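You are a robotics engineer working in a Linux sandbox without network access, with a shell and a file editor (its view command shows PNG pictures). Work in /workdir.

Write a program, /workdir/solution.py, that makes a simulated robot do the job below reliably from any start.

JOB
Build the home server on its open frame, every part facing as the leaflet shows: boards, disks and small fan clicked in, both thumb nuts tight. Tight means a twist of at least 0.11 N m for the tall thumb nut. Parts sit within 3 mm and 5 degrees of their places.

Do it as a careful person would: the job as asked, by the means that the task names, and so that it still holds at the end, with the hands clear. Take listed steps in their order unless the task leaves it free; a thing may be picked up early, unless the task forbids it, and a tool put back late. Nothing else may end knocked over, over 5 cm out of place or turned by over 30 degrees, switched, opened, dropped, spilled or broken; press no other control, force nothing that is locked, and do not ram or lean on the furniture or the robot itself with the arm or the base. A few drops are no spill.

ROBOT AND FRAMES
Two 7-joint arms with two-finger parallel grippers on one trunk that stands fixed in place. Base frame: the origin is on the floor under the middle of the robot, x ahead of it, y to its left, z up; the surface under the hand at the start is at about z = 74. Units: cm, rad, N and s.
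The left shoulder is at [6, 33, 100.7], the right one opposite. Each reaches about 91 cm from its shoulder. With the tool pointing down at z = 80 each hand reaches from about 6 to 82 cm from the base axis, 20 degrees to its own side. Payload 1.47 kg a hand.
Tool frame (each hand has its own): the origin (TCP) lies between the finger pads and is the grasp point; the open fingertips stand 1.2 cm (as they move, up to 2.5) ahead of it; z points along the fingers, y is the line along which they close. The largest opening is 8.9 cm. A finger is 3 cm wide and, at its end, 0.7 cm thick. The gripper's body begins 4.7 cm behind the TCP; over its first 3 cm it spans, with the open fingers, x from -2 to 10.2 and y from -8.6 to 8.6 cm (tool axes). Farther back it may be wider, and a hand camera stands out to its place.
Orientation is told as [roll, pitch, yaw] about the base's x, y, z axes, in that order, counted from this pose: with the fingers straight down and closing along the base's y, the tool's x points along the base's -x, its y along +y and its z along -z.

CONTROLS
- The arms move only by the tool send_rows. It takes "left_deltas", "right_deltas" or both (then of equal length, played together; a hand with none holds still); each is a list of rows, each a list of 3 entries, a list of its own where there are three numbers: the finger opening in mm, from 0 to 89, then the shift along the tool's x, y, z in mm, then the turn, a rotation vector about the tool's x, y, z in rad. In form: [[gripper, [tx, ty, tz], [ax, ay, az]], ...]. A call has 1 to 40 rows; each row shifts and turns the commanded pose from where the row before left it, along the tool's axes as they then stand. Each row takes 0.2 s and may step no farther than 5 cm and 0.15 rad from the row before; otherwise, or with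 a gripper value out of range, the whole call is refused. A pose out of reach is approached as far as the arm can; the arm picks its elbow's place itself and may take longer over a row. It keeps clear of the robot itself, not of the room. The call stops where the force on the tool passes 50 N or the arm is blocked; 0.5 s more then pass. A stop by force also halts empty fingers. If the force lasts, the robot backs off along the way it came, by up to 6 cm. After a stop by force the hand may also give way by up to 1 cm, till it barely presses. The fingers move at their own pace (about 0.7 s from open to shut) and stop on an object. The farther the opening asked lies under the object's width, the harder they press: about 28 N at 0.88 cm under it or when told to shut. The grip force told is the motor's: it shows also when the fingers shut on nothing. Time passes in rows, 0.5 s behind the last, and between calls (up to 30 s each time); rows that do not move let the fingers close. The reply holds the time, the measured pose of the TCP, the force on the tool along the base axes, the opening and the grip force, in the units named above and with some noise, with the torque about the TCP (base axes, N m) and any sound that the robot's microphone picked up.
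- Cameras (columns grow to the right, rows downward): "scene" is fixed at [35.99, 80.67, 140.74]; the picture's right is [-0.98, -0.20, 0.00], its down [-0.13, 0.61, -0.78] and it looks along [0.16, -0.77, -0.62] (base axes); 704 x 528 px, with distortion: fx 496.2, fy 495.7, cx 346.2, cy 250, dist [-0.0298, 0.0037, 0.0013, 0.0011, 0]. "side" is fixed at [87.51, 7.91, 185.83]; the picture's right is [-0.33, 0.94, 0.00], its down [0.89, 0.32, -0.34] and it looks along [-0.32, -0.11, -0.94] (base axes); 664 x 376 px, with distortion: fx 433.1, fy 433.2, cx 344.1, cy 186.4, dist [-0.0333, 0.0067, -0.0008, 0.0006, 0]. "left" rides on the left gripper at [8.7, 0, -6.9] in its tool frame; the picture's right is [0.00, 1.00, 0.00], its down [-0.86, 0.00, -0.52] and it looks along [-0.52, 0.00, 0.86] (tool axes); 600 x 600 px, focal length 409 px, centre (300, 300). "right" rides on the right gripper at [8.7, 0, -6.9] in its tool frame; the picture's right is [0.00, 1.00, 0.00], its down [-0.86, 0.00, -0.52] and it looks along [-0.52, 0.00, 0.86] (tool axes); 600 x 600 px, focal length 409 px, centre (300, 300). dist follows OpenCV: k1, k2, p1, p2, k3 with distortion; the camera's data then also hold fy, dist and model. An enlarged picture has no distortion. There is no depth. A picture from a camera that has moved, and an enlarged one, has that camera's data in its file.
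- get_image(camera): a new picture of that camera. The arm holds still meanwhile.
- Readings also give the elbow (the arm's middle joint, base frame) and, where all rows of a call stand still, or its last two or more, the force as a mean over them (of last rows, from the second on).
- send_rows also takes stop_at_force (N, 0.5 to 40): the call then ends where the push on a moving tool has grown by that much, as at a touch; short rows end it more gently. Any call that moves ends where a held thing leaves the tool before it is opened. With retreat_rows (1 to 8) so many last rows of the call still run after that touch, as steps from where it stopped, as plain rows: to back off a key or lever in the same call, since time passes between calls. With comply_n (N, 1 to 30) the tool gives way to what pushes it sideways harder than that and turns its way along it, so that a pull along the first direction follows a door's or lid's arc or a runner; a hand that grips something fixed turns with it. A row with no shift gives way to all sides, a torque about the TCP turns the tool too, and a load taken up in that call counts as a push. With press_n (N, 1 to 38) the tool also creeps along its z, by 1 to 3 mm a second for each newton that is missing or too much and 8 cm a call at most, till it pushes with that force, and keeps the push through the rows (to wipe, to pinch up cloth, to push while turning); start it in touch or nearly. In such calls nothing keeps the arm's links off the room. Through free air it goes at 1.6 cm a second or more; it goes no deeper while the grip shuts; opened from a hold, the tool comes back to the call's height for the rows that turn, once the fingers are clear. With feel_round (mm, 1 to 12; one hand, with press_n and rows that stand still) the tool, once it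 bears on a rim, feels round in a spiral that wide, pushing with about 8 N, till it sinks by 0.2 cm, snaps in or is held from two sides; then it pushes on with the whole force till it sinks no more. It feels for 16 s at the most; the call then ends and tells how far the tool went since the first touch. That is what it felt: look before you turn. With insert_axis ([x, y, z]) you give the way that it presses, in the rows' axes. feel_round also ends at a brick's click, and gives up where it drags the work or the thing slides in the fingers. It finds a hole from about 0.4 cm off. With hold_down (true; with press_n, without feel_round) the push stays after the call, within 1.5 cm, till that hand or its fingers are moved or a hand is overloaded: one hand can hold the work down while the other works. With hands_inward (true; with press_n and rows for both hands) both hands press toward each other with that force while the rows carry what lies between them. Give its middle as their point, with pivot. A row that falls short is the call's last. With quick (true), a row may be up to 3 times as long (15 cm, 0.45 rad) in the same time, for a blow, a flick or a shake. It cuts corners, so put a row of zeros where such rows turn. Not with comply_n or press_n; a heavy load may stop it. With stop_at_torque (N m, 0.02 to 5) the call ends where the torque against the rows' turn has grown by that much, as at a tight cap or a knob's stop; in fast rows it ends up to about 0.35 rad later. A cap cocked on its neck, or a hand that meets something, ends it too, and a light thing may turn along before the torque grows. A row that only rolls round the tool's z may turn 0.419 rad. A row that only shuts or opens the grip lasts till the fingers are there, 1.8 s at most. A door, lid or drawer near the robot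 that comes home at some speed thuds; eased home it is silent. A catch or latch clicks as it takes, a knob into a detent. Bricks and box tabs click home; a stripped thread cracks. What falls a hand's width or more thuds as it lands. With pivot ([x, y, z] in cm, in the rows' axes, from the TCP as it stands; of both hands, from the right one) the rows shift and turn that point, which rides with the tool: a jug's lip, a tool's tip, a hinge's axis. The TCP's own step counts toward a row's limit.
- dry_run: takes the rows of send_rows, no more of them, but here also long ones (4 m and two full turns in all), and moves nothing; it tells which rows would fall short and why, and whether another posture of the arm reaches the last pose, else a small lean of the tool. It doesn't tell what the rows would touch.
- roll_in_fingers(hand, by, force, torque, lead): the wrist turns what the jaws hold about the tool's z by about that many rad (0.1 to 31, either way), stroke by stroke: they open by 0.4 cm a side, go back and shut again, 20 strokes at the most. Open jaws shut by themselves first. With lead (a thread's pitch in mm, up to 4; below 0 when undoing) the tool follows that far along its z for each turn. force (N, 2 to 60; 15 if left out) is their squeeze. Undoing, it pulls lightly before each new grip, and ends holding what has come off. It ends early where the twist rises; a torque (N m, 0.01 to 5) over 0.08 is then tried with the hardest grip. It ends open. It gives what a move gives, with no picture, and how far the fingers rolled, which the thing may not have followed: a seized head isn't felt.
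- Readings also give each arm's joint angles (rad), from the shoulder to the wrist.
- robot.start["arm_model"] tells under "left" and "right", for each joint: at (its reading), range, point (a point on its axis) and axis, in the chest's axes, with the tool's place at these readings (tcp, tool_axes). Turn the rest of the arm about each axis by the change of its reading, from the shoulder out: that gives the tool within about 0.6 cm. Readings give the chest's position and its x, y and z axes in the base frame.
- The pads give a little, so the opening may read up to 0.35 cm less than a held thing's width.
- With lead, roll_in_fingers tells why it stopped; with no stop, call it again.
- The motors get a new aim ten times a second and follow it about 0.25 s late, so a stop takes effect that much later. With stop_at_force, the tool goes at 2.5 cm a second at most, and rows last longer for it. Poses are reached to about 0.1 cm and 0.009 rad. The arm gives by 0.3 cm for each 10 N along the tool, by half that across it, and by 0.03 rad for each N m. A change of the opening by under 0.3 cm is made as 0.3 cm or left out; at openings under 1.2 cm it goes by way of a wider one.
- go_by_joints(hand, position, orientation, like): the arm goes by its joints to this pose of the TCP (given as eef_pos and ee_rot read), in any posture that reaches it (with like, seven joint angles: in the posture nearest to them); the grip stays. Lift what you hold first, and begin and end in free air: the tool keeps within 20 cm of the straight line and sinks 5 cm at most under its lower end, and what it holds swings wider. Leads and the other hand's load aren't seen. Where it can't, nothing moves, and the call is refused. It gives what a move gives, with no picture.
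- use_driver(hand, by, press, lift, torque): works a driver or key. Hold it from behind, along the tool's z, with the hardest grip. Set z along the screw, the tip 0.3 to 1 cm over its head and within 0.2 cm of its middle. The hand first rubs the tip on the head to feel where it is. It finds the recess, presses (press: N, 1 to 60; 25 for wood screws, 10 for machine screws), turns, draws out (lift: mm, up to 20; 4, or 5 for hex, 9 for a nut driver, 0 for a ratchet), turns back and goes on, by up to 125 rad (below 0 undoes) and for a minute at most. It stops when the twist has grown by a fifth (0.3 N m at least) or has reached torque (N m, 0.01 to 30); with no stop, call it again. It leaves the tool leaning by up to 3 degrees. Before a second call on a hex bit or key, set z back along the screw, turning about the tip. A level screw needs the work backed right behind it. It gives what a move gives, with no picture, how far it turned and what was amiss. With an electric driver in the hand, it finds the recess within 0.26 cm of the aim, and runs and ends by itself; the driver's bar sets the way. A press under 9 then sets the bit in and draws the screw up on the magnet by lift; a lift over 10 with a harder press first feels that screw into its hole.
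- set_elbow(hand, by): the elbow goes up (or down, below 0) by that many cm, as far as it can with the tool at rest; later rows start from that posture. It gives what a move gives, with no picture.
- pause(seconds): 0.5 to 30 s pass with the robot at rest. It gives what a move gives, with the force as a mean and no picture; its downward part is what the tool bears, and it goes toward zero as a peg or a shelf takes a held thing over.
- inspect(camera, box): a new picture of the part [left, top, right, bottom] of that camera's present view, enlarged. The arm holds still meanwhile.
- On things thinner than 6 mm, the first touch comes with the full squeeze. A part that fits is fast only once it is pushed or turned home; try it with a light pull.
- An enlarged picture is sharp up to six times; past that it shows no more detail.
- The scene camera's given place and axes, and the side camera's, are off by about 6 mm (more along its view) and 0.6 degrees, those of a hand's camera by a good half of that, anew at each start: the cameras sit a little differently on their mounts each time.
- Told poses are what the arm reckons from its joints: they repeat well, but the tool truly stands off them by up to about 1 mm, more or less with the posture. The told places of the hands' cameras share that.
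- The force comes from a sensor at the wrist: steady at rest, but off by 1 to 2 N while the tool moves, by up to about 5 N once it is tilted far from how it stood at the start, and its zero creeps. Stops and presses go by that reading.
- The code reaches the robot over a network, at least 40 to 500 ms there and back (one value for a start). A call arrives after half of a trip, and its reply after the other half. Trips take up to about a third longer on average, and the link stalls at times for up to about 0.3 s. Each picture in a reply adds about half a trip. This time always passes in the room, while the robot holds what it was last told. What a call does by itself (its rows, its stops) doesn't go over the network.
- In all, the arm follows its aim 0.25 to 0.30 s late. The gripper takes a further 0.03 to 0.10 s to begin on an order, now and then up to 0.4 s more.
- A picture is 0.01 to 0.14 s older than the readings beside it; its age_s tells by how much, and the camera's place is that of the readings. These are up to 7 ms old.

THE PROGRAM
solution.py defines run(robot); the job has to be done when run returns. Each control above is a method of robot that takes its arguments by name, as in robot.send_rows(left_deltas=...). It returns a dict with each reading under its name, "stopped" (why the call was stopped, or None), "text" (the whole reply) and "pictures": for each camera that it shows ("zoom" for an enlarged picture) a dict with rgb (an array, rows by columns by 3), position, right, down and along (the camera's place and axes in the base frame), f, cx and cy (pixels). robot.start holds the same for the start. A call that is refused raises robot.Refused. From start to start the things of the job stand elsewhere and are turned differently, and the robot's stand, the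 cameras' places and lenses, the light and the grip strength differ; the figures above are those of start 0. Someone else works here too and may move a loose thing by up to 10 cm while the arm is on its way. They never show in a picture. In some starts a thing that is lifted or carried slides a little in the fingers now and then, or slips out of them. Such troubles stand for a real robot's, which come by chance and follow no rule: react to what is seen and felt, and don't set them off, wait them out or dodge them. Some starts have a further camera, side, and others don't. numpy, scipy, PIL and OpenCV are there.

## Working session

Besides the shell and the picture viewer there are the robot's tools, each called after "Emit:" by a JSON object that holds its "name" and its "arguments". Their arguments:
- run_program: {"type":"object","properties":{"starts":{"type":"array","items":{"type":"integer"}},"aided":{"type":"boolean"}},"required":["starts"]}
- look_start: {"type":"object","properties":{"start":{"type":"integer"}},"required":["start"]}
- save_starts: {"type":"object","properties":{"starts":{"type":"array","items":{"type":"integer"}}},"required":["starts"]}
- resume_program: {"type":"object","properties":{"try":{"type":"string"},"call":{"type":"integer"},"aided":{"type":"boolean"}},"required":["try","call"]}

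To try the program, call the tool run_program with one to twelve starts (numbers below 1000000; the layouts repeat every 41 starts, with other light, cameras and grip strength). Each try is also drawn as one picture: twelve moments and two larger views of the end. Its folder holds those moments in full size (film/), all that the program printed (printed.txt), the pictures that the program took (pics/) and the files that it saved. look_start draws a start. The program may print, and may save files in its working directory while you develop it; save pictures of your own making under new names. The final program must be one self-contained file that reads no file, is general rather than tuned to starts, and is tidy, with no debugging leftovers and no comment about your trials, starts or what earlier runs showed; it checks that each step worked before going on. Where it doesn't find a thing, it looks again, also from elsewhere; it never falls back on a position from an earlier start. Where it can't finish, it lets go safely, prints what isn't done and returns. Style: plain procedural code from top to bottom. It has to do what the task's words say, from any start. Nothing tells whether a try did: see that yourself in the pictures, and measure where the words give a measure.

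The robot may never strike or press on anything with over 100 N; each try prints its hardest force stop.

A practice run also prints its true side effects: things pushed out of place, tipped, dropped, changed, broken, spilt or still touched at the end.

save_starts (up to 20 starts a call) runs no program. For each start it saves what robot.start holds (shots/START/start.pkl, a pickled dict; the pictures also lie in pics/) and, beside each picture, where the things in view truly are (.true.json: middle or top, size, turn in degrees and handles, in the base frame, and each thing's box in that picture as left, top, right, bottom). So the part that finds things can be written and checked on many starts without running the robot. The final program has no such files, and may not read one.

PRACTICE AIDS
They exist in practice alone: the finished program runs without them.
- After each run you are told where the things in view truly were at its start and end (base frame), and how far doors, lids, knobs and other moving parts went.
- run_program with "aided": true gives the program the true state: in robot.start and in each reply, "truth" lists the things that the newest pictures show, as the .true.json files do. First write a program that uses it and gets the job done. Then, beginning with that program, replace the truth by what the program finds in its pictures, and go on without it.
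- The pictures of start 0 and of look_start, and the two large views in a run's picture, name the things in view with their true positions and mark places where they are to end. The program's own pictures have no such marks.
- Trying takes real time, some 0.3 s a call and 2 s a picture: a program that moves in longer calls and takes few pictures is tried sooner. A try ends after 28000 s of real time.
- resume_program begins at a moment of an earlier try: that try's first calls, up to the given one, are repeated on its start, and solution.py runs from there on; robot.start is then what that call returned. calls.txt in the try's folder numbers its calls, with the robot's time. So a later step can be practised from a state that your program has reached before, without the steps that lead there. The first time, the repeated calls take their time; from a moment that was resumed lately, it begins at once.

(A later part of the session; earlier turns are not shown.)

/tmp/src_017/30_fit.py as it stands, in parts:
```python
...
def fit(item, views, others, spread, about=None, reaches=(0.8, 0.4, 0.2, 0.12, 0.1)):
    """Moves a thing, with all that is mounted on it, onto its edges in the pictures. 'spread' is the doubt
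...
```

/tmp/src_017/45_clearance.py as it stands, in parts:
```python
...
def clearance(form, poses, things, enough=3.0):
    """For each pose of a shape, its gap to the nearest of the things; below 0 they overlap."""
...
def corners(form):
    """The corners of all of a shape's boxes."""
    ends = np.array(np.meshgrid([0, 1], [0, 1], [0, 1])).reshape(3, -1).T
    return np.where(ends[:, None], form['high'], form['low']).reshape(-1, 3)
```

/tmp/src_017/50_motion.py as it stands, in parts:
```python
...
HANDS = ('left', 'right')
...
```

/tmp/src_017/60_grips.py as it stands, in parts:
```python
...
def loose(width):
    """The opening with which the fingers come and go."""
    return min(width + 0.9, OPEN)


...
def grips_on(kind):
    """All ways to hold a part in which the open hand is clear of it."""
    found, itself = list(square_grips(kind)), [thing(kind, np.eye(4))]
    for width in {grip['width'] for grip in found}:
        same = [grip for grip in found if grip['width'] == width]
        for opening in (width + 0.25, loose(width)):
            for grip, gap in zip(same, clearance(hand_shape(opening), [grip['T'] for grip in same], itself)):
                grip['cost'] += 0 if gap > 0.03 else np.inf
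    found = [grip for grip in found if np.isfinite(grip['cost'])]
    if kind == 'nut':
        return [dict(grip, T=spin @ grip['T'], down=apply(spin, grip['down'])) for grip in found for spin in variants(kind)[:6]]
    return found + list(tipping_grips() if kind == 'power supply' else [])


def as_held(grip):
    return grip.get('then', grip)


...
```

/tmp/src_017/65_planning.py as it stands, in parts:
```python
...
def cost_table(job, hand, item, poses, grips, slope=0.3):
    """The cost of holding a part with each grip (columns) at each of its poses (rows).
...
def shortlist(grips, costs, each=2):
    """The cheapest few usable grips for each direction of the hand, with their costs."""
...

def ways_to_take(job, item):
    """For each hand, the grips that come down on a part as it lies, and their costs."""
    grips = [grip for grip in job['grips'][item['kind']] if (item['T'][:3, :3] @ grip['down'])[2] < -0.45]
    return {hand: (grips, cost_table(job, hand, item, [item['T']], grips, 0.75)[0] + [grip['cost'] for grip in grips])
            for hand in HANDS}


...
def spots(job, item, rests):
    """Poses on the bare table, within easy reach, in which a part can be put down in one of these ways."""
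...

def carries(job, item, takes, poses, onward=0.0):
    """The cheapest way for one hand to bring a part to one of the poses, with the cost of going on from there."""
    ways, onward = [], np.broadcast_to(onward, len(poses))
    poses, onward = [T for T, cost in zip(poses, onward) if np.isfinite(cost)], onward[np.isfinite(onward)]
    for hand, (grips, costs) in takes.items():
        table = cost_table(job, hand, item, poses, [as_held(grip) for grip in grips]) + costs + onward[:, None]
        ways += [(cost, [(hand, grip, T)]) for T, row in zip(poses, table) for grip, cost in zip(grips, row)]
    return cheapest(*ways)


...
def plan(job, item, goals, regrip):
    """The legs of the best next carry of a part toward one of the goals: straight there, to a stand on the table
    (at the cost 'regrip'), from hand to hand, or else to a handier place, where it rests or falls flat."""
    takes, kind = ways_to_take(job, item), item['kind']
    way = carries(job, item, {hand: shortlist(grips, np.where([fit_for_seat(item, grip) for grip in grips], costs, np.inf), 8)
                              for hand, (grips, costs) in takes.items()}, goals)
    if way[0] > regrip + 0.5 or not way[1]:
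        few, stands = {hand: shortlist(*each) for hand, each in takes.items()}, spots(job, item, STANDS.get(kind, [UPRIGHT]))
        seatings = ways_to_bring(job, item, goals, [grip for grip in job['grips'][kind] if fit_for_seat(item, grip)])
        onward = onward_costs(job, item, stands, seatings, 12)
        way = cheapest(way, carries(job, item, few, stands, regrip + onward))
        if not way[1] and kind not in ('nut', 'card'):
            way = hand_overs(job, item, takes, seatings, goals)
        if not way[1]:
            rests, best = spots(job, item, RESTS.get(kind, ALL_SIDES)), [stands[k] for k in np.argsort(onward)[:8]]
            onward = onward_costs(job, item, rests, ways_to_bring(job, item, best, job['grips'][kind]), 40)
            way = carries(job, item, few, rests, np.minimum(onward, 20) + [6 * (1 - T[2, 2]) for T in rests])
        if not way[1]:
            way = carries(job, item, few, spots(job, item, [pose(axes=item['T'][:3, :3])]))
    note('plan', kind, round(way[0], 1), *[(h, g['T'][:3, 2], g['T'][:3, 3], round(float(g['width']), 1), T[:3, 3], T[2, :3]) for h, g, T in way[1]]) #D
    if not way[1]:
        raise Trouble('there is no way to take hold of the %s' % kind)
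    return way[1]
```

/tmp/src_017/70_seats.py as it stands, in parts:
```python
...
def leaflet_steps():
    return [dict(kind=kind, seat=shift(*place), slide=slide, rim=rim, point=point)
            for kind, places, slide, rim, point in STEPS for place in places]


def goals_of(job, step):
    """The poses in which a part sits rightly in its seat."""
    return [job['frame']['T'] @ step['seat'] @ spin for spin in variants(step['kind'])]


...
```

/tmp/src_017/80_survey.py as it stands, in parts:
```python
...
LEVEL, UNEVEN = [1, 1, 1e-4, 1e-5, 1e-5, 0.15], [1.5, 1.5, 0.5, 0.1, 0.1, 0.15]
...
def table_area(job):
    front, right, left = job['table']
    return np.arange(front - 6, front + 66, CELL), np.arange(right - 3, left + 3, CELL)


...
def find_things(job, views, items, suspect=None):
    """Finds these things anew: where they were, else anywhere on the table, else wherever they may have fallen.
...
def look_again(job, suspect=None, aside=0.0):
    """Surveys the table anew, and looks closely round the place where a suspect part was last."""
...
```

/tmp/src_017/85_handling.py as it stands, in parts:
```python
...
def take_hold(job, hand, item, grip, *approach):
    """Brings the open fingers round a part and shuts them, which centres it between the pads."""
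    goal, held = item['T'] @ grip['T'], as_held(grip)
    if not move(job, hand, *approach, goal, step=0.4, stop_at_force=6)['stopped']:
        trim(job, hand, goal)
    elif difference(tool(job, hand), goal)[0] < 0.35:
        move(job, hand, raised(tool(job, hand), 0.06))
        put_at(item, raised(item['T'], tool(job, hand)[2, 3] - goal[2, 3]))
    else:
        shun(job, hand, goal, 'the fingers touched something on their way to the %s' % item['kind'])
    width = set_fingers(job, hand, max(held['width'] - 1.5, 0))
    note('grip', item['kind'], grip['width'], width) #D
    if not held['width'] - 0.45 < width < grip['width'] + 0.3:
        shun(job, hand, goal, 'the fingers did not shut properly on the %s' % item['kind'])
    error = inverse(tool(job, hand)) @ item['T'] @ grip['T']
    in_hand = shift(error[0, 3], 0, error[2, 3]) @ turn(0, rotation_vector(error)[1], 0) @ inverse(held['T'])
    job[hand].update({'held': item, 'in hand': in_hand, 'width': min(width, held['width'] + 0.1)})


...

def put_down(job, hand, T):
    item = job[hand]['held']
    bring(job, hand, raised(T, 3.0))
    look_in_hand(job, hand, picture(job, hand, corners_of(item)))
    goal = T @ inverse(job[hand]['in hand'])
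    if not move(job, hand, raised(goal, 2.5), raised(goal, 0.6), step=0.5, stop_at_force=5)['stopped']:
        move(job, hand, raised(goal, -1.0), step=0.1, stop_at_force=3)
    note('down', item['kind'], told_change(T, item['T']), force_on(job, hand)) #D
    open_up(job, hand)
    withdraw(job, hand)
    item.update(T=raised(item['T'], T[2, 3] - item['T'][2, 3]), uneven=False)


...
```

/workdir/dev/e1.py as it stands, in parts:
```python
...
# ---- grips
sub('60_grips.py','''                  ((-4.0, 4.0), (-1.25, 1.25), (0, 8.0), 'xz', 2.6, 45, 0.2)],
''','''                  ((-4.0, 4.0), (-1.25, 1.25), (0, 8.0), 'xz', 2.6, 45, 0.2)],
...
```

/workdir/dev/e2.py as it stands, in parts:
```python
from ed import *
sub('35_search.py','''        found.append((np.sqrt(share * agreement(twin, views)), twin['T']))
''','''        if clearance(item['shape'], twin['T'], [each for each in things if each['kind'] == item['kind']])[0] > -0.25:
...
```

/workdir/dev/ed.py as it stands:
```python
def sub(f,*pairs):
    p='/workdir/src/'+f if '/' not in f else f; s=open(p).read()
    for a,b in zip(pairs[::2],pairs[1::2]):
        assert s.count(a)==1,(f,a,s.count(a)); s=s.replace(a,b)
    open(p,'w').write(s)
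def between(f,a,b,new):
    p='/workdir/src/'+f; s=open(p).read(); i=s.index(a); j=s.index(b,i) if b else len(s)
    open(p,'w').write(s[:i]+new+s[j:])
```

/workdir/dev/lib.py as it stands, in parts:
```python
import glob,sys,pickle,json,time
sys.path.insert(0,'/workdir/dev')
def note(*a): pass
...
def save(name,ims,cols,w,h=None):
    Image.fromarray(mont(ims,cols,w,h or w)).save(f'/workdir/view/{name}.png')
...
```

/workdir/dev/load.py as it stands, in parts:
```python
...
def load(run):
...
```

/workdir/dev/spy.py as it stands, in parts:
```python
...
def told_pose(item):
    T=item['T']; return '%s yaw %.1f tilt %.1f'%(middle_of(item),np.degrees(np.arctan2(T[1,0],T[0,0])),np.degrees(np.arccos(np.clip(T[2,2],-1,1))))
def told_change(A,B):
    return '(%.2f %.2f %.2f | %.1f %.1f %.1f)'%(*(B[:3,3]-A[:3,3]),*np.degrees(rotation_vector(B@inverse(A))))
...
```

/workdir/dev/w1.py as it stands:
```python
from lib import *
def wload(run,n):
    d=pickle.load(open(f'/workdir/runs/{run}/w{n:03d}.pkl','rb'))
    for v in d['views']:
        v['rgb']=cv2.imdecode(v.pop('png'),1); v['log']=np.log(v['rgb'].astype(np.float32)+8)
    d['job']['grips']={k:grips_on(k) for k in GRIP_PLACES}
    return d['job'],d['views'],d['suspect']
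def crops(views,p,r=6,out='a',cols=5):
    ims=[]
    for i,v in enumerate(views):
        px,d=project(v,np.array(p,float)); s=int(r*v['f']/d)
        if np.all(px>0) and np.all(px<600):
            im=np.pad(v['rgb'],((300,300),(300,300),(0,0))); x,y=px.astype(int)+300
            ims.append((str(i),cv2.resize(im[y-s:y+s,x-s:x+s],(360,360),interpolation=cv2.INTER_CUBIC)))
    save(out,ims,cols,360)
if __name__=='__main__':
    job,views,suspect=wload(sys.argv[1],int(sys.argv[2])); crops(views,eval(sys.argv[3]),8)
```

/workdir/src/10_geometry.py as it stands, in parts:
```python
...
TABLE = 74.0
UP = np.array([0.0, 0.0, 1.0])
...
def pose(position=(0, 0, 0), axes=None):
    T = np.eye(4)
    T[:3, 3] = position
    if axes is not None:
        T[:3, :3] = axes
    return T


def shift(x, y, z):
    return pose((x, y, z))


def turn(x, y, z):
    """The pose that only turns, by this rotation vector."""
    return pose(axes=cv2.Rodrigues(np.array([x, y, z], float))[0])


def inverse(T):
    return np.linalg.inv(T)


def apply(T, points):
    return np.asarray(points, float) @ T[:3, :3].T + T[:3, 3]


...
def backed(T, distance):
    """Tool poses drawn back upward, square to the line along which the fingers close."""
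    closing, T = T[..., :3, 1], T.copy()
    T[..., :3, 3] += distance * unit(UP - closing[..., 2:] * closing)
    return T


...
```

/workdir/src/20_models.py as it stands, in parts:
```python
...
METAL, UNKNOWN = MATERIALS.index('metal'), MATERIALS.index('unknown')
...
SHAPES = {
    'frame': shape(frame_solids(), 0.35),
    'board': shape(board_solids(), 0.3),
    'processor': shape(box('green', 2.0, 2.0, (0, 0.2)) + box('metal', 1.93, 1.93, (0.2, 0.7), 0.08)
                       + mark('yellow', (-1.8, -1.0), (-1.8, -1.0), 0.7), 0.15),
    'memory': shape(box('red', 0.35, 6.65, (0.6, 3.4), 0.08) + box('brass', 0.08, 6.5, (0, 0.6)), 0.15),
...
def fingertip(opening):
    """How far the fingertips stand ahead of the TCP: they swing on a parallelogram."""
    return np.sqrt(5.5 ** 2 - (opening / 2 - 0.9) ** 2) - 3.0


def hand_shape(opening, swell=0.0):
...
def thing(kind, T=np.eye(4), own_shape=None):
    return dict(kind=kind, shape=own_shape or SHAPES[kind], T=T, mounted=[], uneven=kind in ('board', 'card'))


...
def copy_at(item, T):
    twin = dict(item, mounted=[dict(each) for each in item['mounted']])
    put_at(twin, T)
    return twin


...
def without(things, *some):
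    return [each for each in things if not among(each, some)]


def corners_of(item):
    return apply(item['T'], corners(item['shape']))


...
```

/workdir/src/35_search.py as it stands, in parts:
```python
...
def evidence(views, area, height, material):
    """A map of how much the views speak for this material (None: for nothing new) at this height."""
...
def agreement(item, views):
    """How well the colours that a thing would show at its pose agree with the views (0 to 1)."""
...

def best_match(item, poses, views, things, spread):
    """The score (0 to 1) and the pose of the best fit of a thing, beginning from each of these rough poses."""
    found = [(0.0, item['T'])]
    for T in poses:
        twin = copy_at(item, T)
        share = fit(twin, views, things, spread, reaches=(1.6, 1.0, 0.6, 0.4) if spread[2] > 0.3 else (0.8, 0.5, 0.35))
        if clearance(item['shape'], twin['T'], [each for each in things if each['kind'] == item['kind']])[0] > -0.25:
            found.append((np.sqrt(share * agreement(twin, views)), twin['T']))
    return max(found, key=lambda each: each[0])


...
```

View /workdir/view/a.png

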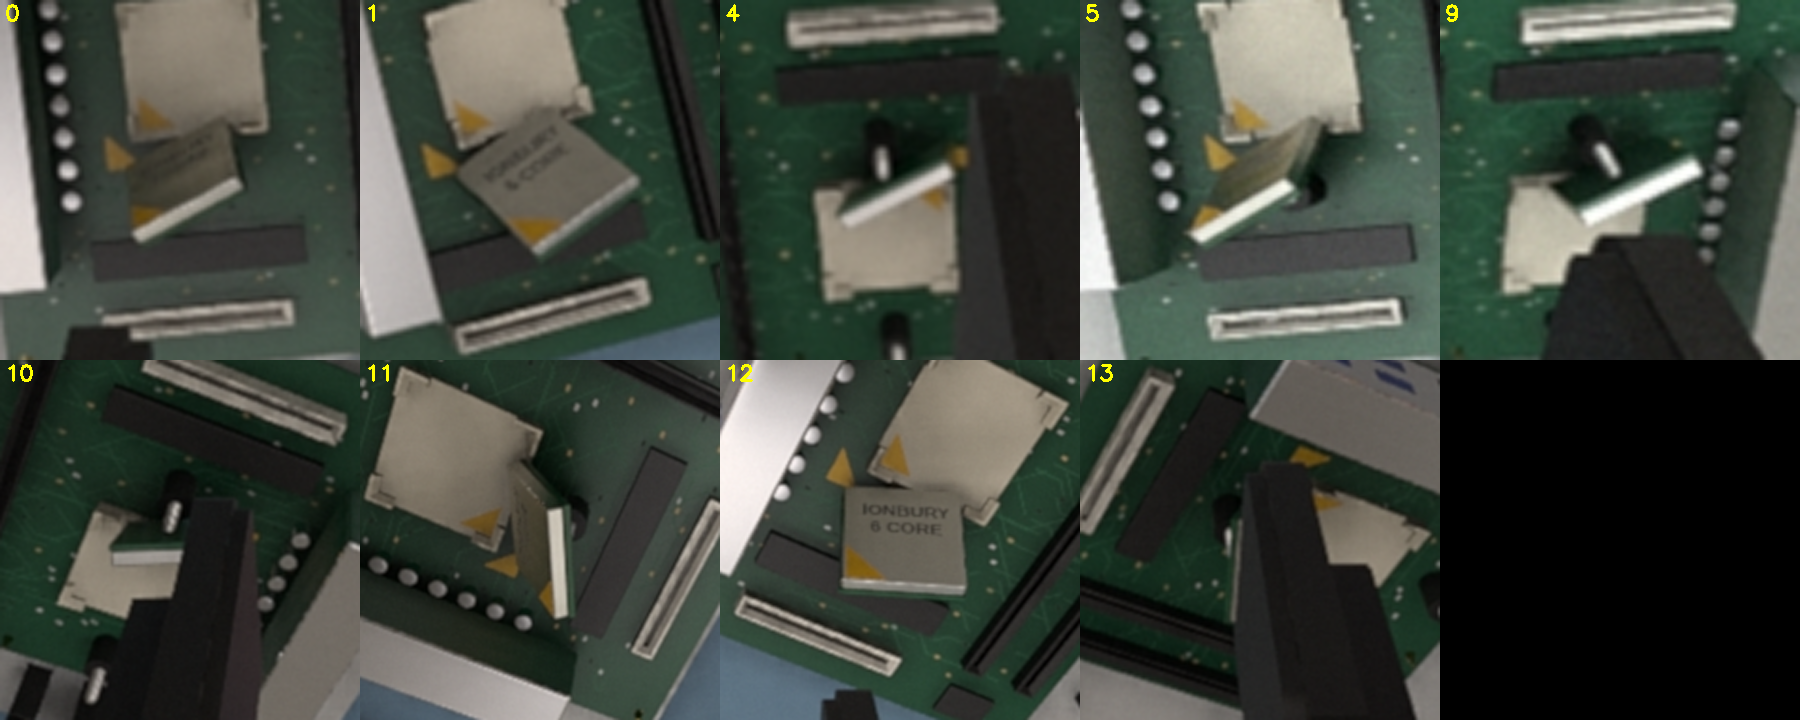

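```bash
cd /workdir; cat > /tmp/e.py <<'EOF'
import sys; sys.path.insert(0,'/workdir/dev')
from ed import *
sub('60_grips.py','''def as_held(grip):''','''def askew_grips(kind, grips):
    """These grips, less deep and turned about one fingertip, for a part that leans on something."""
    found = []
    for grip, angle in itertools.product(grips, np.radians([-25, -17, -9, 0, 9, 17, 25])):
        edge = [0, np.sign(angle) * grip['width'] / 2, fingertip(grip['width'])]
        T = backed(grip['T'], 0) @ shift(*edge) @ shift(0, 0, -0.2) @ turn(-angle, 0, 0) @ shift(*-np.array(edge))
        if as_held(grip) is grip and clearance(hand_shape(loose(grip['width'])), T, [thing(kind)])[0] > 0.03:
            found.append(dict(grip, T=T, cost=grip['cost'] + (angle / 0.25) ** 2))
    return found


def as_held(grip):'''.replace("backed(grip['T'], 0)","grip['T']"))
sub('65_planning.py','''def ways_to_take(job, item):
    """For each hand, the grips that come down on a part as it lies, and their costs."""
    grips = [grip for grip in job['grips'][item['kind']] if (item['T'][:3, :3] @ grip['down'])[2] < -0.45]
''','''def ways_to_take(job, item, askew=False):
    """For each hand, the grips that come down on a part as it lies, and their costs."""
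    grips = [grip for grip in job['grips'][item['kind']] if (item['T'][:3, :3] @ grip['down'])[2] < -0.45]
    grips = askew_grips(item['kind'], grips) if askew else grips
''',
'''        if not way[1]:
            way = carries(job, item, few, spots(job, item, [pose(axes=item['T'][:3, :3])]))
''','''    for askew in (False, True):
        if not way[1]:
            few = {hand: shortlist(*each) for hand, each in ways_to_take(job, item, askew).items()}
            way = carries(job, item, few, spots(job, item, [pose(axes=item['T'][:3, :3])]))
''',
'''    table = cost_table(job, hand, item, poses, [as_held(grip) for grip in grips]) + costs''','''    table = cost_table(job, hand, item, poses, [as_held(grip) for grip in grips], slope) + costs''',
"def carries(job, item, takes, poses, onward=0.0):","def carries(job, item, takes, poses, onward=0.0, slope=0.3):",
"spots(job, item, [pose(axes=item['T'][:3, :3])]))","spots(job, item, [pose(axes=item['T'][:3, :3])]), slope=0.75)")
sub('85_handling.py',"if not held['width'] - 0.45 < width","if not 0.9 * held['width'] - 0.3 < width")
sub('90_run.py','''        put_down(job, hand, T)
''','''        put_down(job, hand, T)
        if np.abs(T[2, :3]).max() < 0.99:
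            look_again(job, item)
''')
EOF
python3 /tmp/e.py; cat > /tmp/a.py <<'EOF'
import sys; sys.path.insert(0,'/workdir/dev')
from w1 import *
def note(*a): print(*a)
import lib; lib.note=note
job,views,s=wload('017_start4',428)
job['now']={h+'_gripper_width':8.9 for h in HANDS}
find_things(job,views,[job['frame']]+job['loose'],s)
t0=time.time()
step=[x for x in leaflet_steps() if x['kind']=='disk'][0]
(h,g,T),=plan(job,s,goals_of(job,step),3)
print(s['T']@g['T'], g['cost'], time.time()-t0)
for w in (7,7.9): print(clearance(hand_shape(w),s['T']@g['T'],without(job['things'],s)),clearance(hand_shape(w),s['T']@g['T'],[s]))
print(apply(inverse(g['T']),corners(s['shape']))[::2])
EOF
python3 /tmp/a.py
```

```text
found frame 0.63 1 [69.423 13.961 75.7  ] yaw -97.3 tilt 0.0 False
found holder 0.83 1 [ 50.277 -17.412  75.2  ] yaw -91.1 tilt 0.0 False
found disk 0.57 1 [ 50.194 -21.594  78.1  ] yaw 88.9 tilt 0.0 False
found power supply 0.82 1 [ 87.689 -16.742  78.08 ] yaw 13.4 tilt 0.0 False
found large fan 0.82 1 [ 78.675 -21.658  78.   ] yaw 109.9 tilt 0.0 False
found large fan 0.81 1 [ 63.139 -20.186  78.   ] yaw 61.0 tilt 0.0 False
found disk 0.66 18 [68.668  3.015 76.525] yaw -130.8 tilt 65.2 True
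plan disk 2.9 ('right', array([-0.954, -0.256, -0.156]), array([ 1.69 , -0.137,  3.746]), 7.0, array([48.724,  6.474, 74.331]), array([0.908, 0.003, 0.419]))
[[-0.805  0.592 -0.025 68.246]
 [ 0.545  0.757  0.36   2.738]
 [ 0.232  0.276 -0.932 78.162]
 [ 0.     0.     0.     1.   ]] 1.4572841760435744 2.686357259750366
[0.107] [-0.086]
[0.235] [0.4]
[[ 4.17  -3.194  3.776]
 [ 4.351 -3.3    3.108]
 [-5.49  -3.599  1.219]
 [-5.308 -3.705  0.551]]
```

```bash
cd /workdir; cat > /tmp/e.py <<'EOF'
import sys; sys.path.insert(0,'/workdir/dev')
from ed import *
between('60_grips.py','def askew_grips','def as_held','''def askew_grips(kind, grips):
    """These grips turned about one fingertip, also less deep, for a part that leans on something."""
    found = []
    for grip, angle, less in itertools.product(grips, np.radians([-25, -17, -9, 0, 9, 17, 25]), (0, 0.2)):
        edge = np.array([0, np.sign(angle) * grip['width'] / 2, fingertip(grip['width'])])
        T = grip['T'] @ shift(*edge - less * UP) @ turn(-angle, 0, 0) @ shift(*-edge)
        if as_held(grip) is grip and clearance(hand_shape(loose(grip['width'])), T, [thing(kind)])[0] > 0.03:
            found.append(dict(grip, T=T, cost=3 * grip['cost'] + (angle / 0.45) ** 2 + 8 * less))
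    return found


''')
sub('35_search.py','''        if clearance(item['shape'], twin['T'], [each for each in things if each['kind'] == item['kind']])[0] > -0.25:
''','''        if is_possible(twin, things):
''','''def best_match(''','''def is_possible(item, things):
    """Whether a thing at its pose is clear of the table and of the others, within what a fit may be off."""
    same = [each for each in things if each['kind'] == item['kind']]
    return (corners_of(item)[:, 2].min() > TABLE - 0.7 and clearance(item['shape'], item['T'], same)[0] > -0.25
            and (item['kind'] in ('frame', 'holder') or clearance(item['shape'], item['T'], things)[0] > -0.7))


def best_match(''')
EOF
python3 /tmp/e.py; python3 /tmp/a.py; sed -n 1,40p dev/t8.py
```

```text
found frame 0.63 1 [69.423 13.961 75.7  ] yaw -97.3 tilt 0.0 False
found holder 0.83 1 [ 50.277 -17.412  75.2  ] yaw -91.1 tilt 0.0 False
found disk 0.57 1 [ 50.194 -21.594  78.1  ] yaw 88.9 tilt 0.0 False
found power supply 0.82 1 [ 87.689 -16.742  78.08 ] yaw 13.4 tilt 0.0 False
found large fan 0.82 1 [ 78.675 -21.658  78.   ] yaw 109.9 tilt 0.0 False
found large fan 0.81 1 [ 63.139 -20.186  78.   ] yaw 61.0 tilt 0.0 False
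found disk 0.66 18 [68.668  3.015 76.525] yaw -130.8 tilt 65.2 True
plan disk 5.4 ('left', array([-0.875,  0.235, -0.423]), array([0.452, 1.668, 3.953]), 7.0, array([51.719,  7.539, 74.331]), array([0.908, 0.003, 0.419]))
[[ 0.664 -0.729  0.169 70.079]
 [-0.709 -0.685 -0.167  2.101]
 [ 0.238 -0.009 -0.971 77.129]
 [ 0.     0.     0.     1.   ]] 4.397677221563915 3.004272937774658
[0.117] [-0.217]
[0.375] [0.23]
[[-6.649  3.984  0.808]
 [-6.468  4.27   0.195]
 [ 3.011  2.89   3.154]
 [ 3.192  3.176  2.541]]
from lib import *
LY=turn(np.pi/2,0,0); LY2=turn(-np.pi/2,0,0)
flat=[1,1,.05,.01,.01,.15]; loose=[1.5,1.5,.6,.12,.12,.15]
for s in map(int,sys.argv[1:]):
    D=survey_of(f'011_start{s}'); W=true_things(s); V=D['views']; things=[]; tt=0; t0=time.time()
    for i,v in enumerate(V): v['T']=v['T']@D['mount'][HANDS[i//4]]@shift(0,0,.13); study(v,things)
    area=(np.arange(15,115,CELL),np.arange(-80,90,CELL))
    free=evidence(V,area,74,0)>0.4
    xs,ys=np.flatnonzero(free.sum(1)>60),np.flatnonzero(free.sum(0)>40)
    print(s,'table',area[0][xs[0]].round(1),area[1][ys[[0,-1]]],time.time()-t0)
    area=(area[0][xs[0]-20:xs[0]+220],area[1][ys[0]-10:ys[-1]+10])
    for kind,rests,sp in [('frame',[resting('frame')],flat),('board',[resting('board',None,z) for z in (74.7,)],loose),('leaflet foot',[resting('leaflet foot',turn(-.53,0,0),74.5)],[2,2,.4,.02,.02,.15]),('holder',[resting('holder')],flat),('memory',[resting('memory',None,74.6)],flat),('memory',[resting('memory',None,74.6)],flat),('disk',[resting('disk',None,74.6)],flat),('disk',[resting('disk',None,74.6)],flat),('power supply',[resting('power supply')],flat),('large fan',[resting('large fan')],flat),('large fan',[resting('large fan')],flat),('cooler',[resting('cooler')],flat),('small fan',[resting('small fan')],flat),('card',[resting('card',LY,73.8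),resting('card',LY2,73.8),resting('card',None,74.6)],[1,1,.25,.08,.08,.15]),('processor',[resting('processor',None,75)],flat),('nut',[resting('nut',LY)],flat),('nut',[resting('nut',LY)],flat)]:
        t0=time.time()
        G=sorted(sum(((guesses(V,area,kind,r,3) if kind!='leaflet foot' else guesses(V,(area[0][90:],area[1][60:-60]),kind,r,3,np.arange(-126,-50,4))) for r in rests),[]),key=lambda g:-g[0])[:4]; t1=time.time()
        it=best_match(kind,[g[1] for g in G],V,things,sp); t2=time.time()
        if kind=='leaflet foot': it=thing('leaflet',it['T']); it['score']=fit(it,V,things,sp,reaches=(2,1.2,.7))
        things.append(it)
        for v in V: explain(v,it)
        c=[w for w in W if w['kind']==kind]; e=''
        if c:
            w=min(c,key=lambda w:np.linalg.norm(middle_of(w)-middle_of(it))); e=f"{middle_of(it)-middle_of(w)} {np.degrees(difference(it['T'],w['T'])[1]):.0f}"
        else: e=f"at {it['T'][:3,3]}"
        tt+=time.time()-t0
        if c:
            d=np.linalg.norm(middle_of(it)-middle_of(w)); a=np.degrees(difference(it['T'],w['T'])[1]); sym={'memory':180,'disk':180,'large fan':180,'cooler':180,'small fan':90,'holder':180}.get(kind,360); a=abs((a+sym/2)%sym-sym/2)
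            e=f'{d:.1f}cm {a:.0f}' if d>.4 or a>4 else ''
        print(f"{kind[:7]} {G[0][0]:.2f} {it['score']:.2f} {e}",end=' | ')
    print(round(tt))

    ims=[]
    for i in (0,3,7):
        im=V[i]['rgb'].copy()
        for it in things:
            if it['kind'] in('nut','leaflet','card','power supply'):
                P=project(V[i],apply(it['T'],it['shape']['edges'][::2,:3]))[0]
                for p in P: cv2.circle(im,(int(p[0]),int(p[1])),1,(255,0,255),-1)
        ims.append((s,im))
    save(f'd{s}',ims,3,520)
```

```bash
cd /workdir; sed -i "s/item\['T'\], things)\[0\] > -0.7))/item['T'], things)[0] > -0.8))/" src/35_search.py; cat > /tmp/a.py <<'EOF'
import sys; sys.path.insert(0,'/workdir/dev')
from w1 import *
def fresh(job,s):
    for it in job['things']+job['loose']+[s]:
        if it and it['kind'] in SHAPES: it['shape']=SHAPES[it['kind']]
job,views,s=wload('014_start10',129); fresh(job,s)
job['things']=without(job['things'],s)
find_things(job,views,without([job['frame']]+job['loose'],s))
out=[]
t0=time.time()
rng=np.random.default_rng(0)
for k in range(150):
    T=shift(*(np.array([65.5,13.2,77.9])+rng.normal(0,.5,3)))@pose(axes=Rotation.random(random_state=k).as_matrix())@shift(*-s['shape']['middle'])
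    tw=copy_at(s,T); sh=fit(tw,views,job['things'],UNEVEN,reaches=(1.6,1,.6,.4))
    out.append((np.sqrt(sh*agreement(tw,views)),sh,agreement(tw,views),is_possible(tw,job['things']),told_pose(tw),told_change(T,tw['T'])))
print(time.time()-t0)
for o in sorted(out,key=lambda e:-e[1])[:20]: print(*[round(float(x),2) for x in o[:3]],*o[3:])
EOF
python3 /tmp/a.py
```

```text
37.40150237083435
0.43 0.88 0.21 True [65.597 13.143 77.874] yaw 117.5 tilt 61.6 (0.29 0.27 0.51 | -7.5 6.9 11.7)
0.43 0.87 0.21 True [65.584 13.144 77.889] yaw 117.8 tilt 62.2 (0.70 -0.16 -0.67 | 22.1 -17.5 -26.5)
0.43 0.87 0.21 True [65.588 13.143 77.886] yaw 117.8 tilt 62.0 (0.58 0.15 -0.65 | 19.2 -4.9 -22.1)
0.42 0.86 0.2 True [65.59  13.147 77.87 ] yaw 17.5 tilt 61.7 (-0.02 0.32 0.37 | 7.2 9.0 -5.0)
0.43 0.86 0.21 True [65.596 13.147 77.861] yaw -160.3 tilt 61.9 (0.19 -0.18 0.58 | -0.9 -23.3 14.8)
0.43 0.86 0.21 True [65.596 13.142 77.878] yaw -159.0 tilt 61.7 (0.44 -0.58 -0.43 | -16.8 -16.2 1.2)
0.42 0.86 0.21 True [65.618 13.154 77.839] yaw -164.7 tilt 60.7 (-0.57 0.13 1.53 | 0.6 31.6 -2.9)
0.52 0.84 0.32 True [65.603 13.146 77.854] yaw -62.7 tilt 61.3 (-0.43 -0.37 -0.06 | 19.5 28.7 -12.5)
0.41 0.83 0.2 True [65.602 13.152 77.837] yaw 12.9 tilt 61.4 (0.16 0.23 -0.32 | 23.9 19.9 4.2)
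0.51 0.83 0.31 True [65.629 13.162 77.933] yaw -64.0 tilt 59.7 (0.84 -0.12 0.09 | -15.6 7.5 25.0)
0.42 0.83 0.22 True [65.655 13.164 77.899] yaw -157.4 tilt 57.7 (0.38 0.03 0.29 | -28.1 31.6 20.3)
0.41 0.82 0.2 True [65.656 13.164 77.929] yaw 116.3 tilt 58.6 (0.30 -0.24 0.10 | -12.9 18.1 16.4)
0.48 0.79 0.29 True [65.666 13.188 77.945] yaw -65.8 tilt 57.8 (-0.02 0.53 -0.21 | -21.1 12.0 27.3)
0.3 0.75 0.12 True [65.114 12.903 77.725] yaw -61.6 tilt 95.2 (-0.09 -0.57 0.13 | 17.3 -2.5 10.9)
0.26 0.71 0.1 True [65.608 13.229 77.817] yaw -70.8 tilt 121.0 (-0.24 0.71 -0.78 | -11.5 27.6 16.1)
0.27 0.71 0.11 True [65.655 13.15  77.825] yaw -166.8 tilt 118.0 (0.78 -0.12 -0.36 | 15.7 0.4 -6.9)
0.27 0.69 0.1 True [65.418 12.73  77.74 ] yaw -63.8 tilt 100.1 (-0.48 -0.68 0.11 | 8.5 -9.2 -4.6)
0.26 0.69 0.1 True [65.596 13.42  77.826] yaw 105.4 tilt 118.1 (0.02 0.93 0.51 | -3.5 -13.9 29.2)
0.21 0.69 0.06 True [65.543 13.126 77.554] yaw -65.5 tilt 121.5 (0.45 0.90 0.18 | -13.8 27.3 -18.6)
0.27 0.68 0.11 False [65.088 12.74  75.708] yaw 116.0 tilt 160.5 (-0.73 -0.24 -1.39 | -18.8 9.0 -25.5)
```

```bash
cd /workdir; cat > /tmp/a.py <<'EOF'
import sys; sys.path.insert(0,'/workdir/dev')
from w1 import *
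from scipy import ndimage
job,views,s=wload('014_start10',129)
job['things']=without(job['things'],s)
find_things(job,views,without([job['frame']]+job['loose'],s))
area=table_area(job); area=(area[0][14:],area[1])
heights=np.arange(TABLE+0.4,TABLE+9,0.8)
t0=time.time()
mats=sorted(set(s['shape']['material'])-{UNKNOWN})
ims=[]
for name,f in (('own',lambda v:v['likeness'][mats].max(0)),('nottable',lambda v:1-v['likeness'][0])):
    wanted=[dict(v,likeness=f(v)[None]) for v in views]
    space=np.stack([evidence(wanted,area,h,0) for h in heights],2)
    sp=ndimage.gaussian_filter(space,(3,3,1))
    print(time.time()-t0)
    top=sp.max(2).copy(); ims.append((name,cv2.applyColorMap(np.uint8(np.clip(top*300,0,255)),cv2.COLORMAP_JET)[::-1,::-1,::-1]))
    for k in range(14):
        r,c=np.unravel_index(top.argmax(),top.shape); print(name,round(float(top.max()),2),round(area[0][r],1),round(area[1][c],1),heights[sp[r,c].argmax()]); top[max(r-10,0):r+10,max(c-10,0):c+10]=0
    r,c=np.abs(area[0]-65.6).argmin(),np.abs(area[1]-13.1).argmin(); print('true',sp[r,c])
save('a',ims,1,1300,640)
EOF
python3 /tmp/a.py
```

```text
0.545811653137207
own 0.65 80.8 -62.7 82.39999999999998
own 0.65 77.5 -62.7 82.39999999999998
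own 0.65 106.6 -10.8 82.39999999999998
own 0.64 106.6 -14.1 82.39999999999998
own 0.64 83.8 -62.7 81.59999999999998
own 0.64 61.6 -62.7 82.39999999999998
own 0.64 64.6 -62.7 82.39999999999998
own 0.64 106.6 -7.8 82.39999999999998
own 0.63 58.3 -62.7 82.39999999999998
own 0.63 54.7 -62.7 82.39999999999998
own 0.63 67.6 -62.7 82.39999999999998
own 0.62 79.6 -59.7 82.39999999999998
own 0.62 70.6 -62.7 82.39999999999998
own 0.62 64.6 -59.7 82.39999999999998
true [0.093 0.182 0.243 0.256 0.255 0.254 0.252 0.247 0.24  0.231 0.224]
1.0857570171356201
nottable 0.95 64.3 35.4 74.4
nottable 0.95 68.5 29.7 74.4
nottable 0.95 67.3 35.1 74.4
nottable 0.95 64.0 32.1 74.4
nottable 0.93 70.3 36.0 74.4
nottable 0.93 63.1 38.4 74.4
nottable 0.92 60.7 30.9 74.4
nottable 0.92 70.3 32.7 74.4
nottable 0.91 39.1 6.6 74.4
nottable 0.91 65.2 28.8 76.0
nottable 0.91 39.1 23.4 74.4
nottable 0.9 66.1 38.4 74.4
nottable 0.89 39.1 12.3 74.4
nottable 0.89 39.1 17.4 74.4
true [0.189 0.373 0.503 0.535 0.537 0.533 0.525 0.506 0.479 0.451 0.43 ]
```

View /workdir/view/a.png

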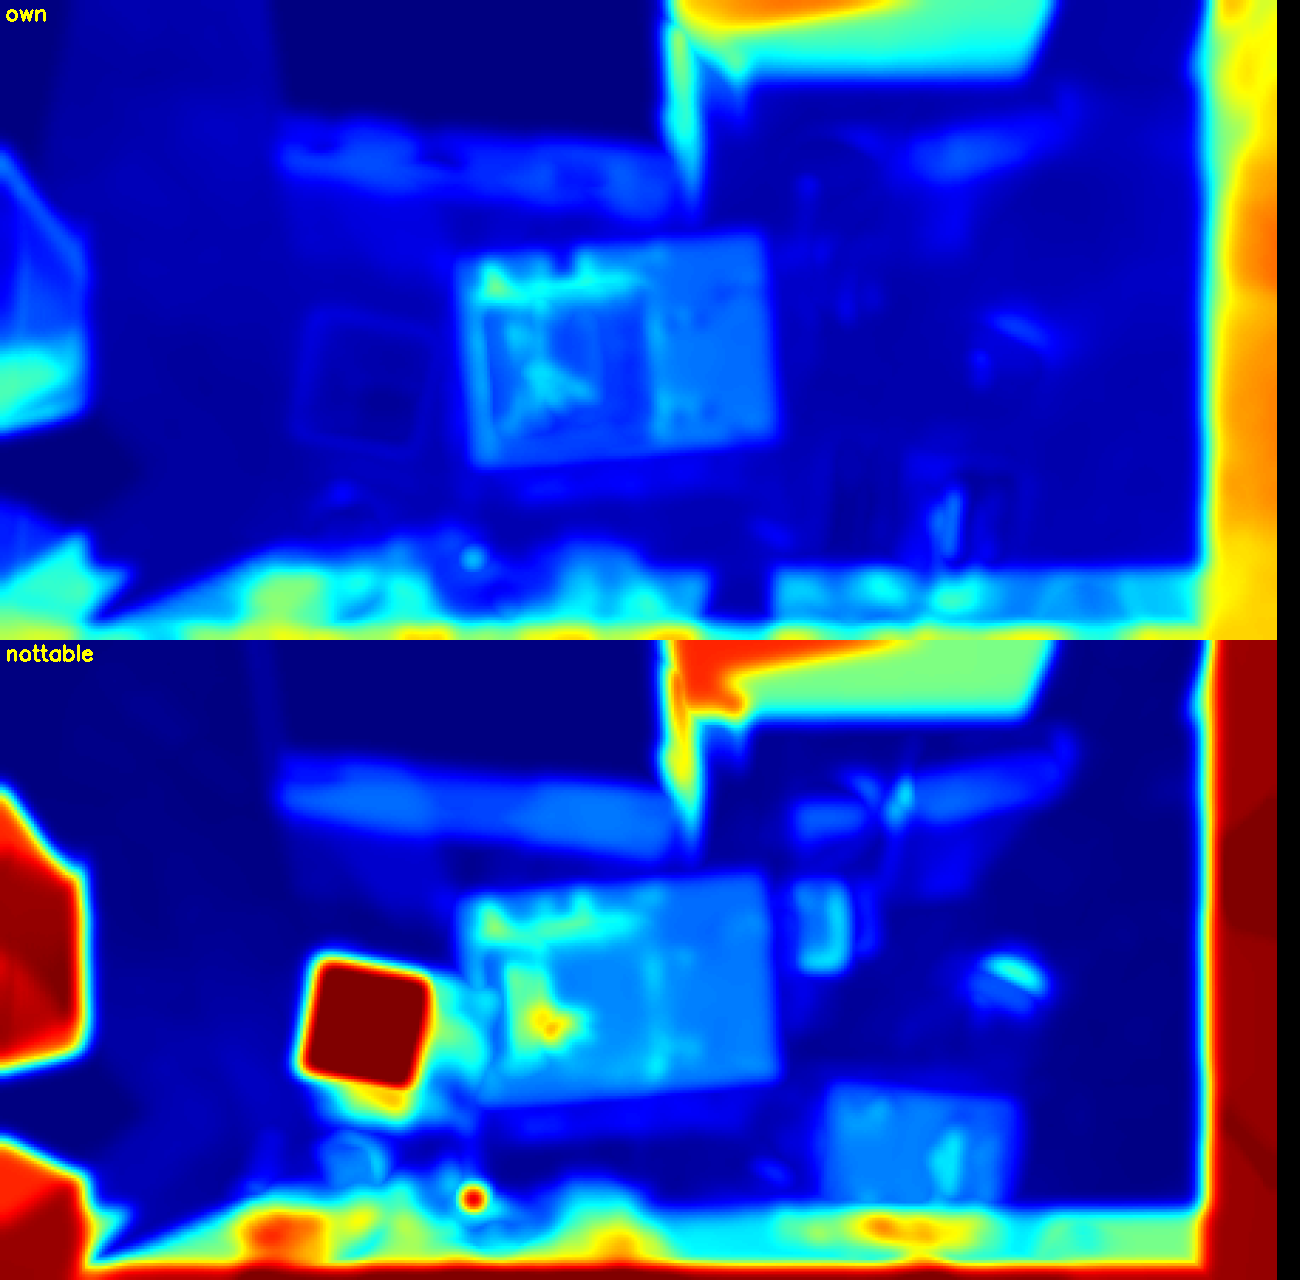

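```bash
cd /workdir; for f in runs/01[3-7]_*/log.txt; do d=$(dirname $f); grep "slipped" $f | while read n t rest; do g=$(grep " grip " $f | awk -v n=$n '$1<=n' | tail -1 | cut -d' ' -f1,2); echo "$d $n t=$t $rest | grip at $g | $(awk -v n=$n '$1==n' $d/calls.log | cut -c1-60)"; done; done; python3 - <<'EOF'
import json,glob
f=sorted(glob.glob('/workdir/shots/1/*.true.json')+glob.glob('/workdir/shots/1/pics/*.true.json'))[0]; print(f); d=json.load(open(f)); print(json.dumps(d if isinstance(d,list) else d)[:900])
EOF
cat dev/tab.py | head -20; cat dev/aid.py | head
```

```text
runs/013_start26 154 t=277 TROUBLE memory the memory slipped out of the fingers | grip at 149 266 | 154 276.7 send_rows left {'left_deltas': 10} [59.94, 5.42, 8
runs/014_start10 94 t=199 TROUBLE processor the processor slipped out of the fingers | grip at 90 193 | 94 199.0 go_by_joints left {'position': [69.09, 12.9, 87.19]
runs/014_start13 92 t=226 TROUBLE processor the processor slipped out of the fingers | grip at 90 223 | 92 225.8 send_rows left {'left_deltas': 11} [49.15, 17.54, 8
runs/014_start2 254 t=536 TROUBLE cooler the cooler slipped out of the fingers | grip at 252 533 | 254 536.2 send_rows left {'left_deltas': 11} [48.42, 27.44, 
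runs/014_start2 850 t=2099 TROUBLE large fan the large fan slipped out of the fingers | grip at 821 2001 | 850 2098.8 send_rows right {'right_deltas': 12} [70.2, -41.2
runs/014_start4 233 t=650 TROUBLE nut the nut slipped out of the fingers | grip at 231 648 | 233 650.5 send_rows left {'left_deltas': 11} [50.92, 56.86, 
runs/014_start4 595 t=1594 TROUBLE disk the disk slipped out of the fingers | grip at 581 1567 | 595 1593.9 send_rows right {'right_deltas': 8} [64.56, 6.0, 
runs/014_start4 670 t=1772 TROUBLE power supply the power supply slipped out of the fingers | grip at 669 1769 | 670 1772.4 send_rows right {'right_deltas': 11} [86.44, -13.
runs/017_start10 474 t=1096 TROUBLE disk the disk slipped out of the fingers | grip at 470 1090 | 474 1096.2 go_by_joints right {'position': [65.89, -1.71, 91
runs/017_start10 520 t=1197 TROUBLE disk the disk slipped out of the fingers | grip at 518 1195 | 520 1197.3 send_rows right {'right_deltas': 11} [68.75, -27.
runs/017_start4 390 t=1070 TROUBLE disk the disk slipped out of the fingers | grip at 386 1062 | 390 1070.4 go_by_joints right {'position': [66.28, 8.34, 92.
/workdir/shots/1/pics/000_left.true.json
{"time_s": 0.0, "things": [{"name": "open computer frame", "centre": [58.2, 9.2, 75.7], "size": [33.0, 22.5, 3.4], "yaw": -92.0, "tilt": 0, "foot_top_z": [74.0, 77.4], "box": [0, 206, 210, 420]}, {"name": "processor", "centre": [52.2, 34.0, 75.3], "size": [4.0, 4.0, 0.7], "yaw": -97.0, "tilt": 0, "foot_top_z": [75.0, 75.7], "box": [259, 242, 308, 289]}, {"name": "copper cooler", "centre": [52.0, 56.1, 75.8], "size": [5.6, 10.2, 3.6], "yaw": 90.0, "tilt": 0, "foot_top_z": [74.0, 77.6], "box": [490, 205, 585, 309]}, {"name": "large case fan", "centre": [60.2, -23.3, 78.0], "size": [8.0, 8.0, 2.5], "yaw": -78.0, "tilt": 90, "foot_top_z":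 [74.0, 82.0]}, {"name": "large case fan", "centre": [73.5, -23.8, 78.0], "size": [8.0, 8.0, 2.5], "yaw": -115.0, "tilt": 90, "foot_top_z": [74.0, 82.0]}, {"name": "power supply", "centre": [68.2, -13.3, 78.1], "size": [4.0, 15.0, 8.2], "yaw": -95.0, "tilt":
import json,pickle,glob
import numpy as np
def truth(s):
    T={}
    for f in glob.glob(f'/workdir/shots/{s}/pics/*.true.json'):
        for t in json.load(open(f))['things']:
            T[(t['name'],tuple(t['centre']))]=t
    return list(T.values())
if __name__=='__main__':
  names=['open computer frame','motherboard','power supply','network card','slotted parts holder','processor']
  allk=set();sz={}
  for s in range(30):
    T=truth(s)
    o=f'{s:2d} '
    for n in names:
        for t in T:
            if t['name']==n: o+=f"|{t['centre'][0]:3.0f},{t['centre'][1]:3.0f},{t['yaw']:4.0f}"+(f",{t['tilt']:2d},{t['foot_top_z'][0]}" if n=='motherboard' else '')
    print(o)
    for t in T:
        sz.setdefault(t['name'],set()).add((tuple(t['size']),t['tilt'],t['centre'][2])); allk|=set(t)
import pickle
np.set_printoptions(precision=2,suppress=True,linewidth=200)
KIND={'open computer frame':'frame','motherboard':'board','processor':'processor','red memory stick':'memory','copper cooler':'cooler','tall thumb nut':'nut','small orange fan':'small fan','network card':'card','blue disk':'disk','power supply':'power supply','large case fan':'large fan','slotted parts holder':'holder'}
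def from_truth(T):
    out=[]
    for t in T:
        k=KIND.get(t['name'])
        if not k: continue
        R=turn(0,0,np.radians(t['yaw']))
        if k=='nut' or (k=='card' and t['tilt']>45): R=R@turn(np.pi/2,0,0)
```

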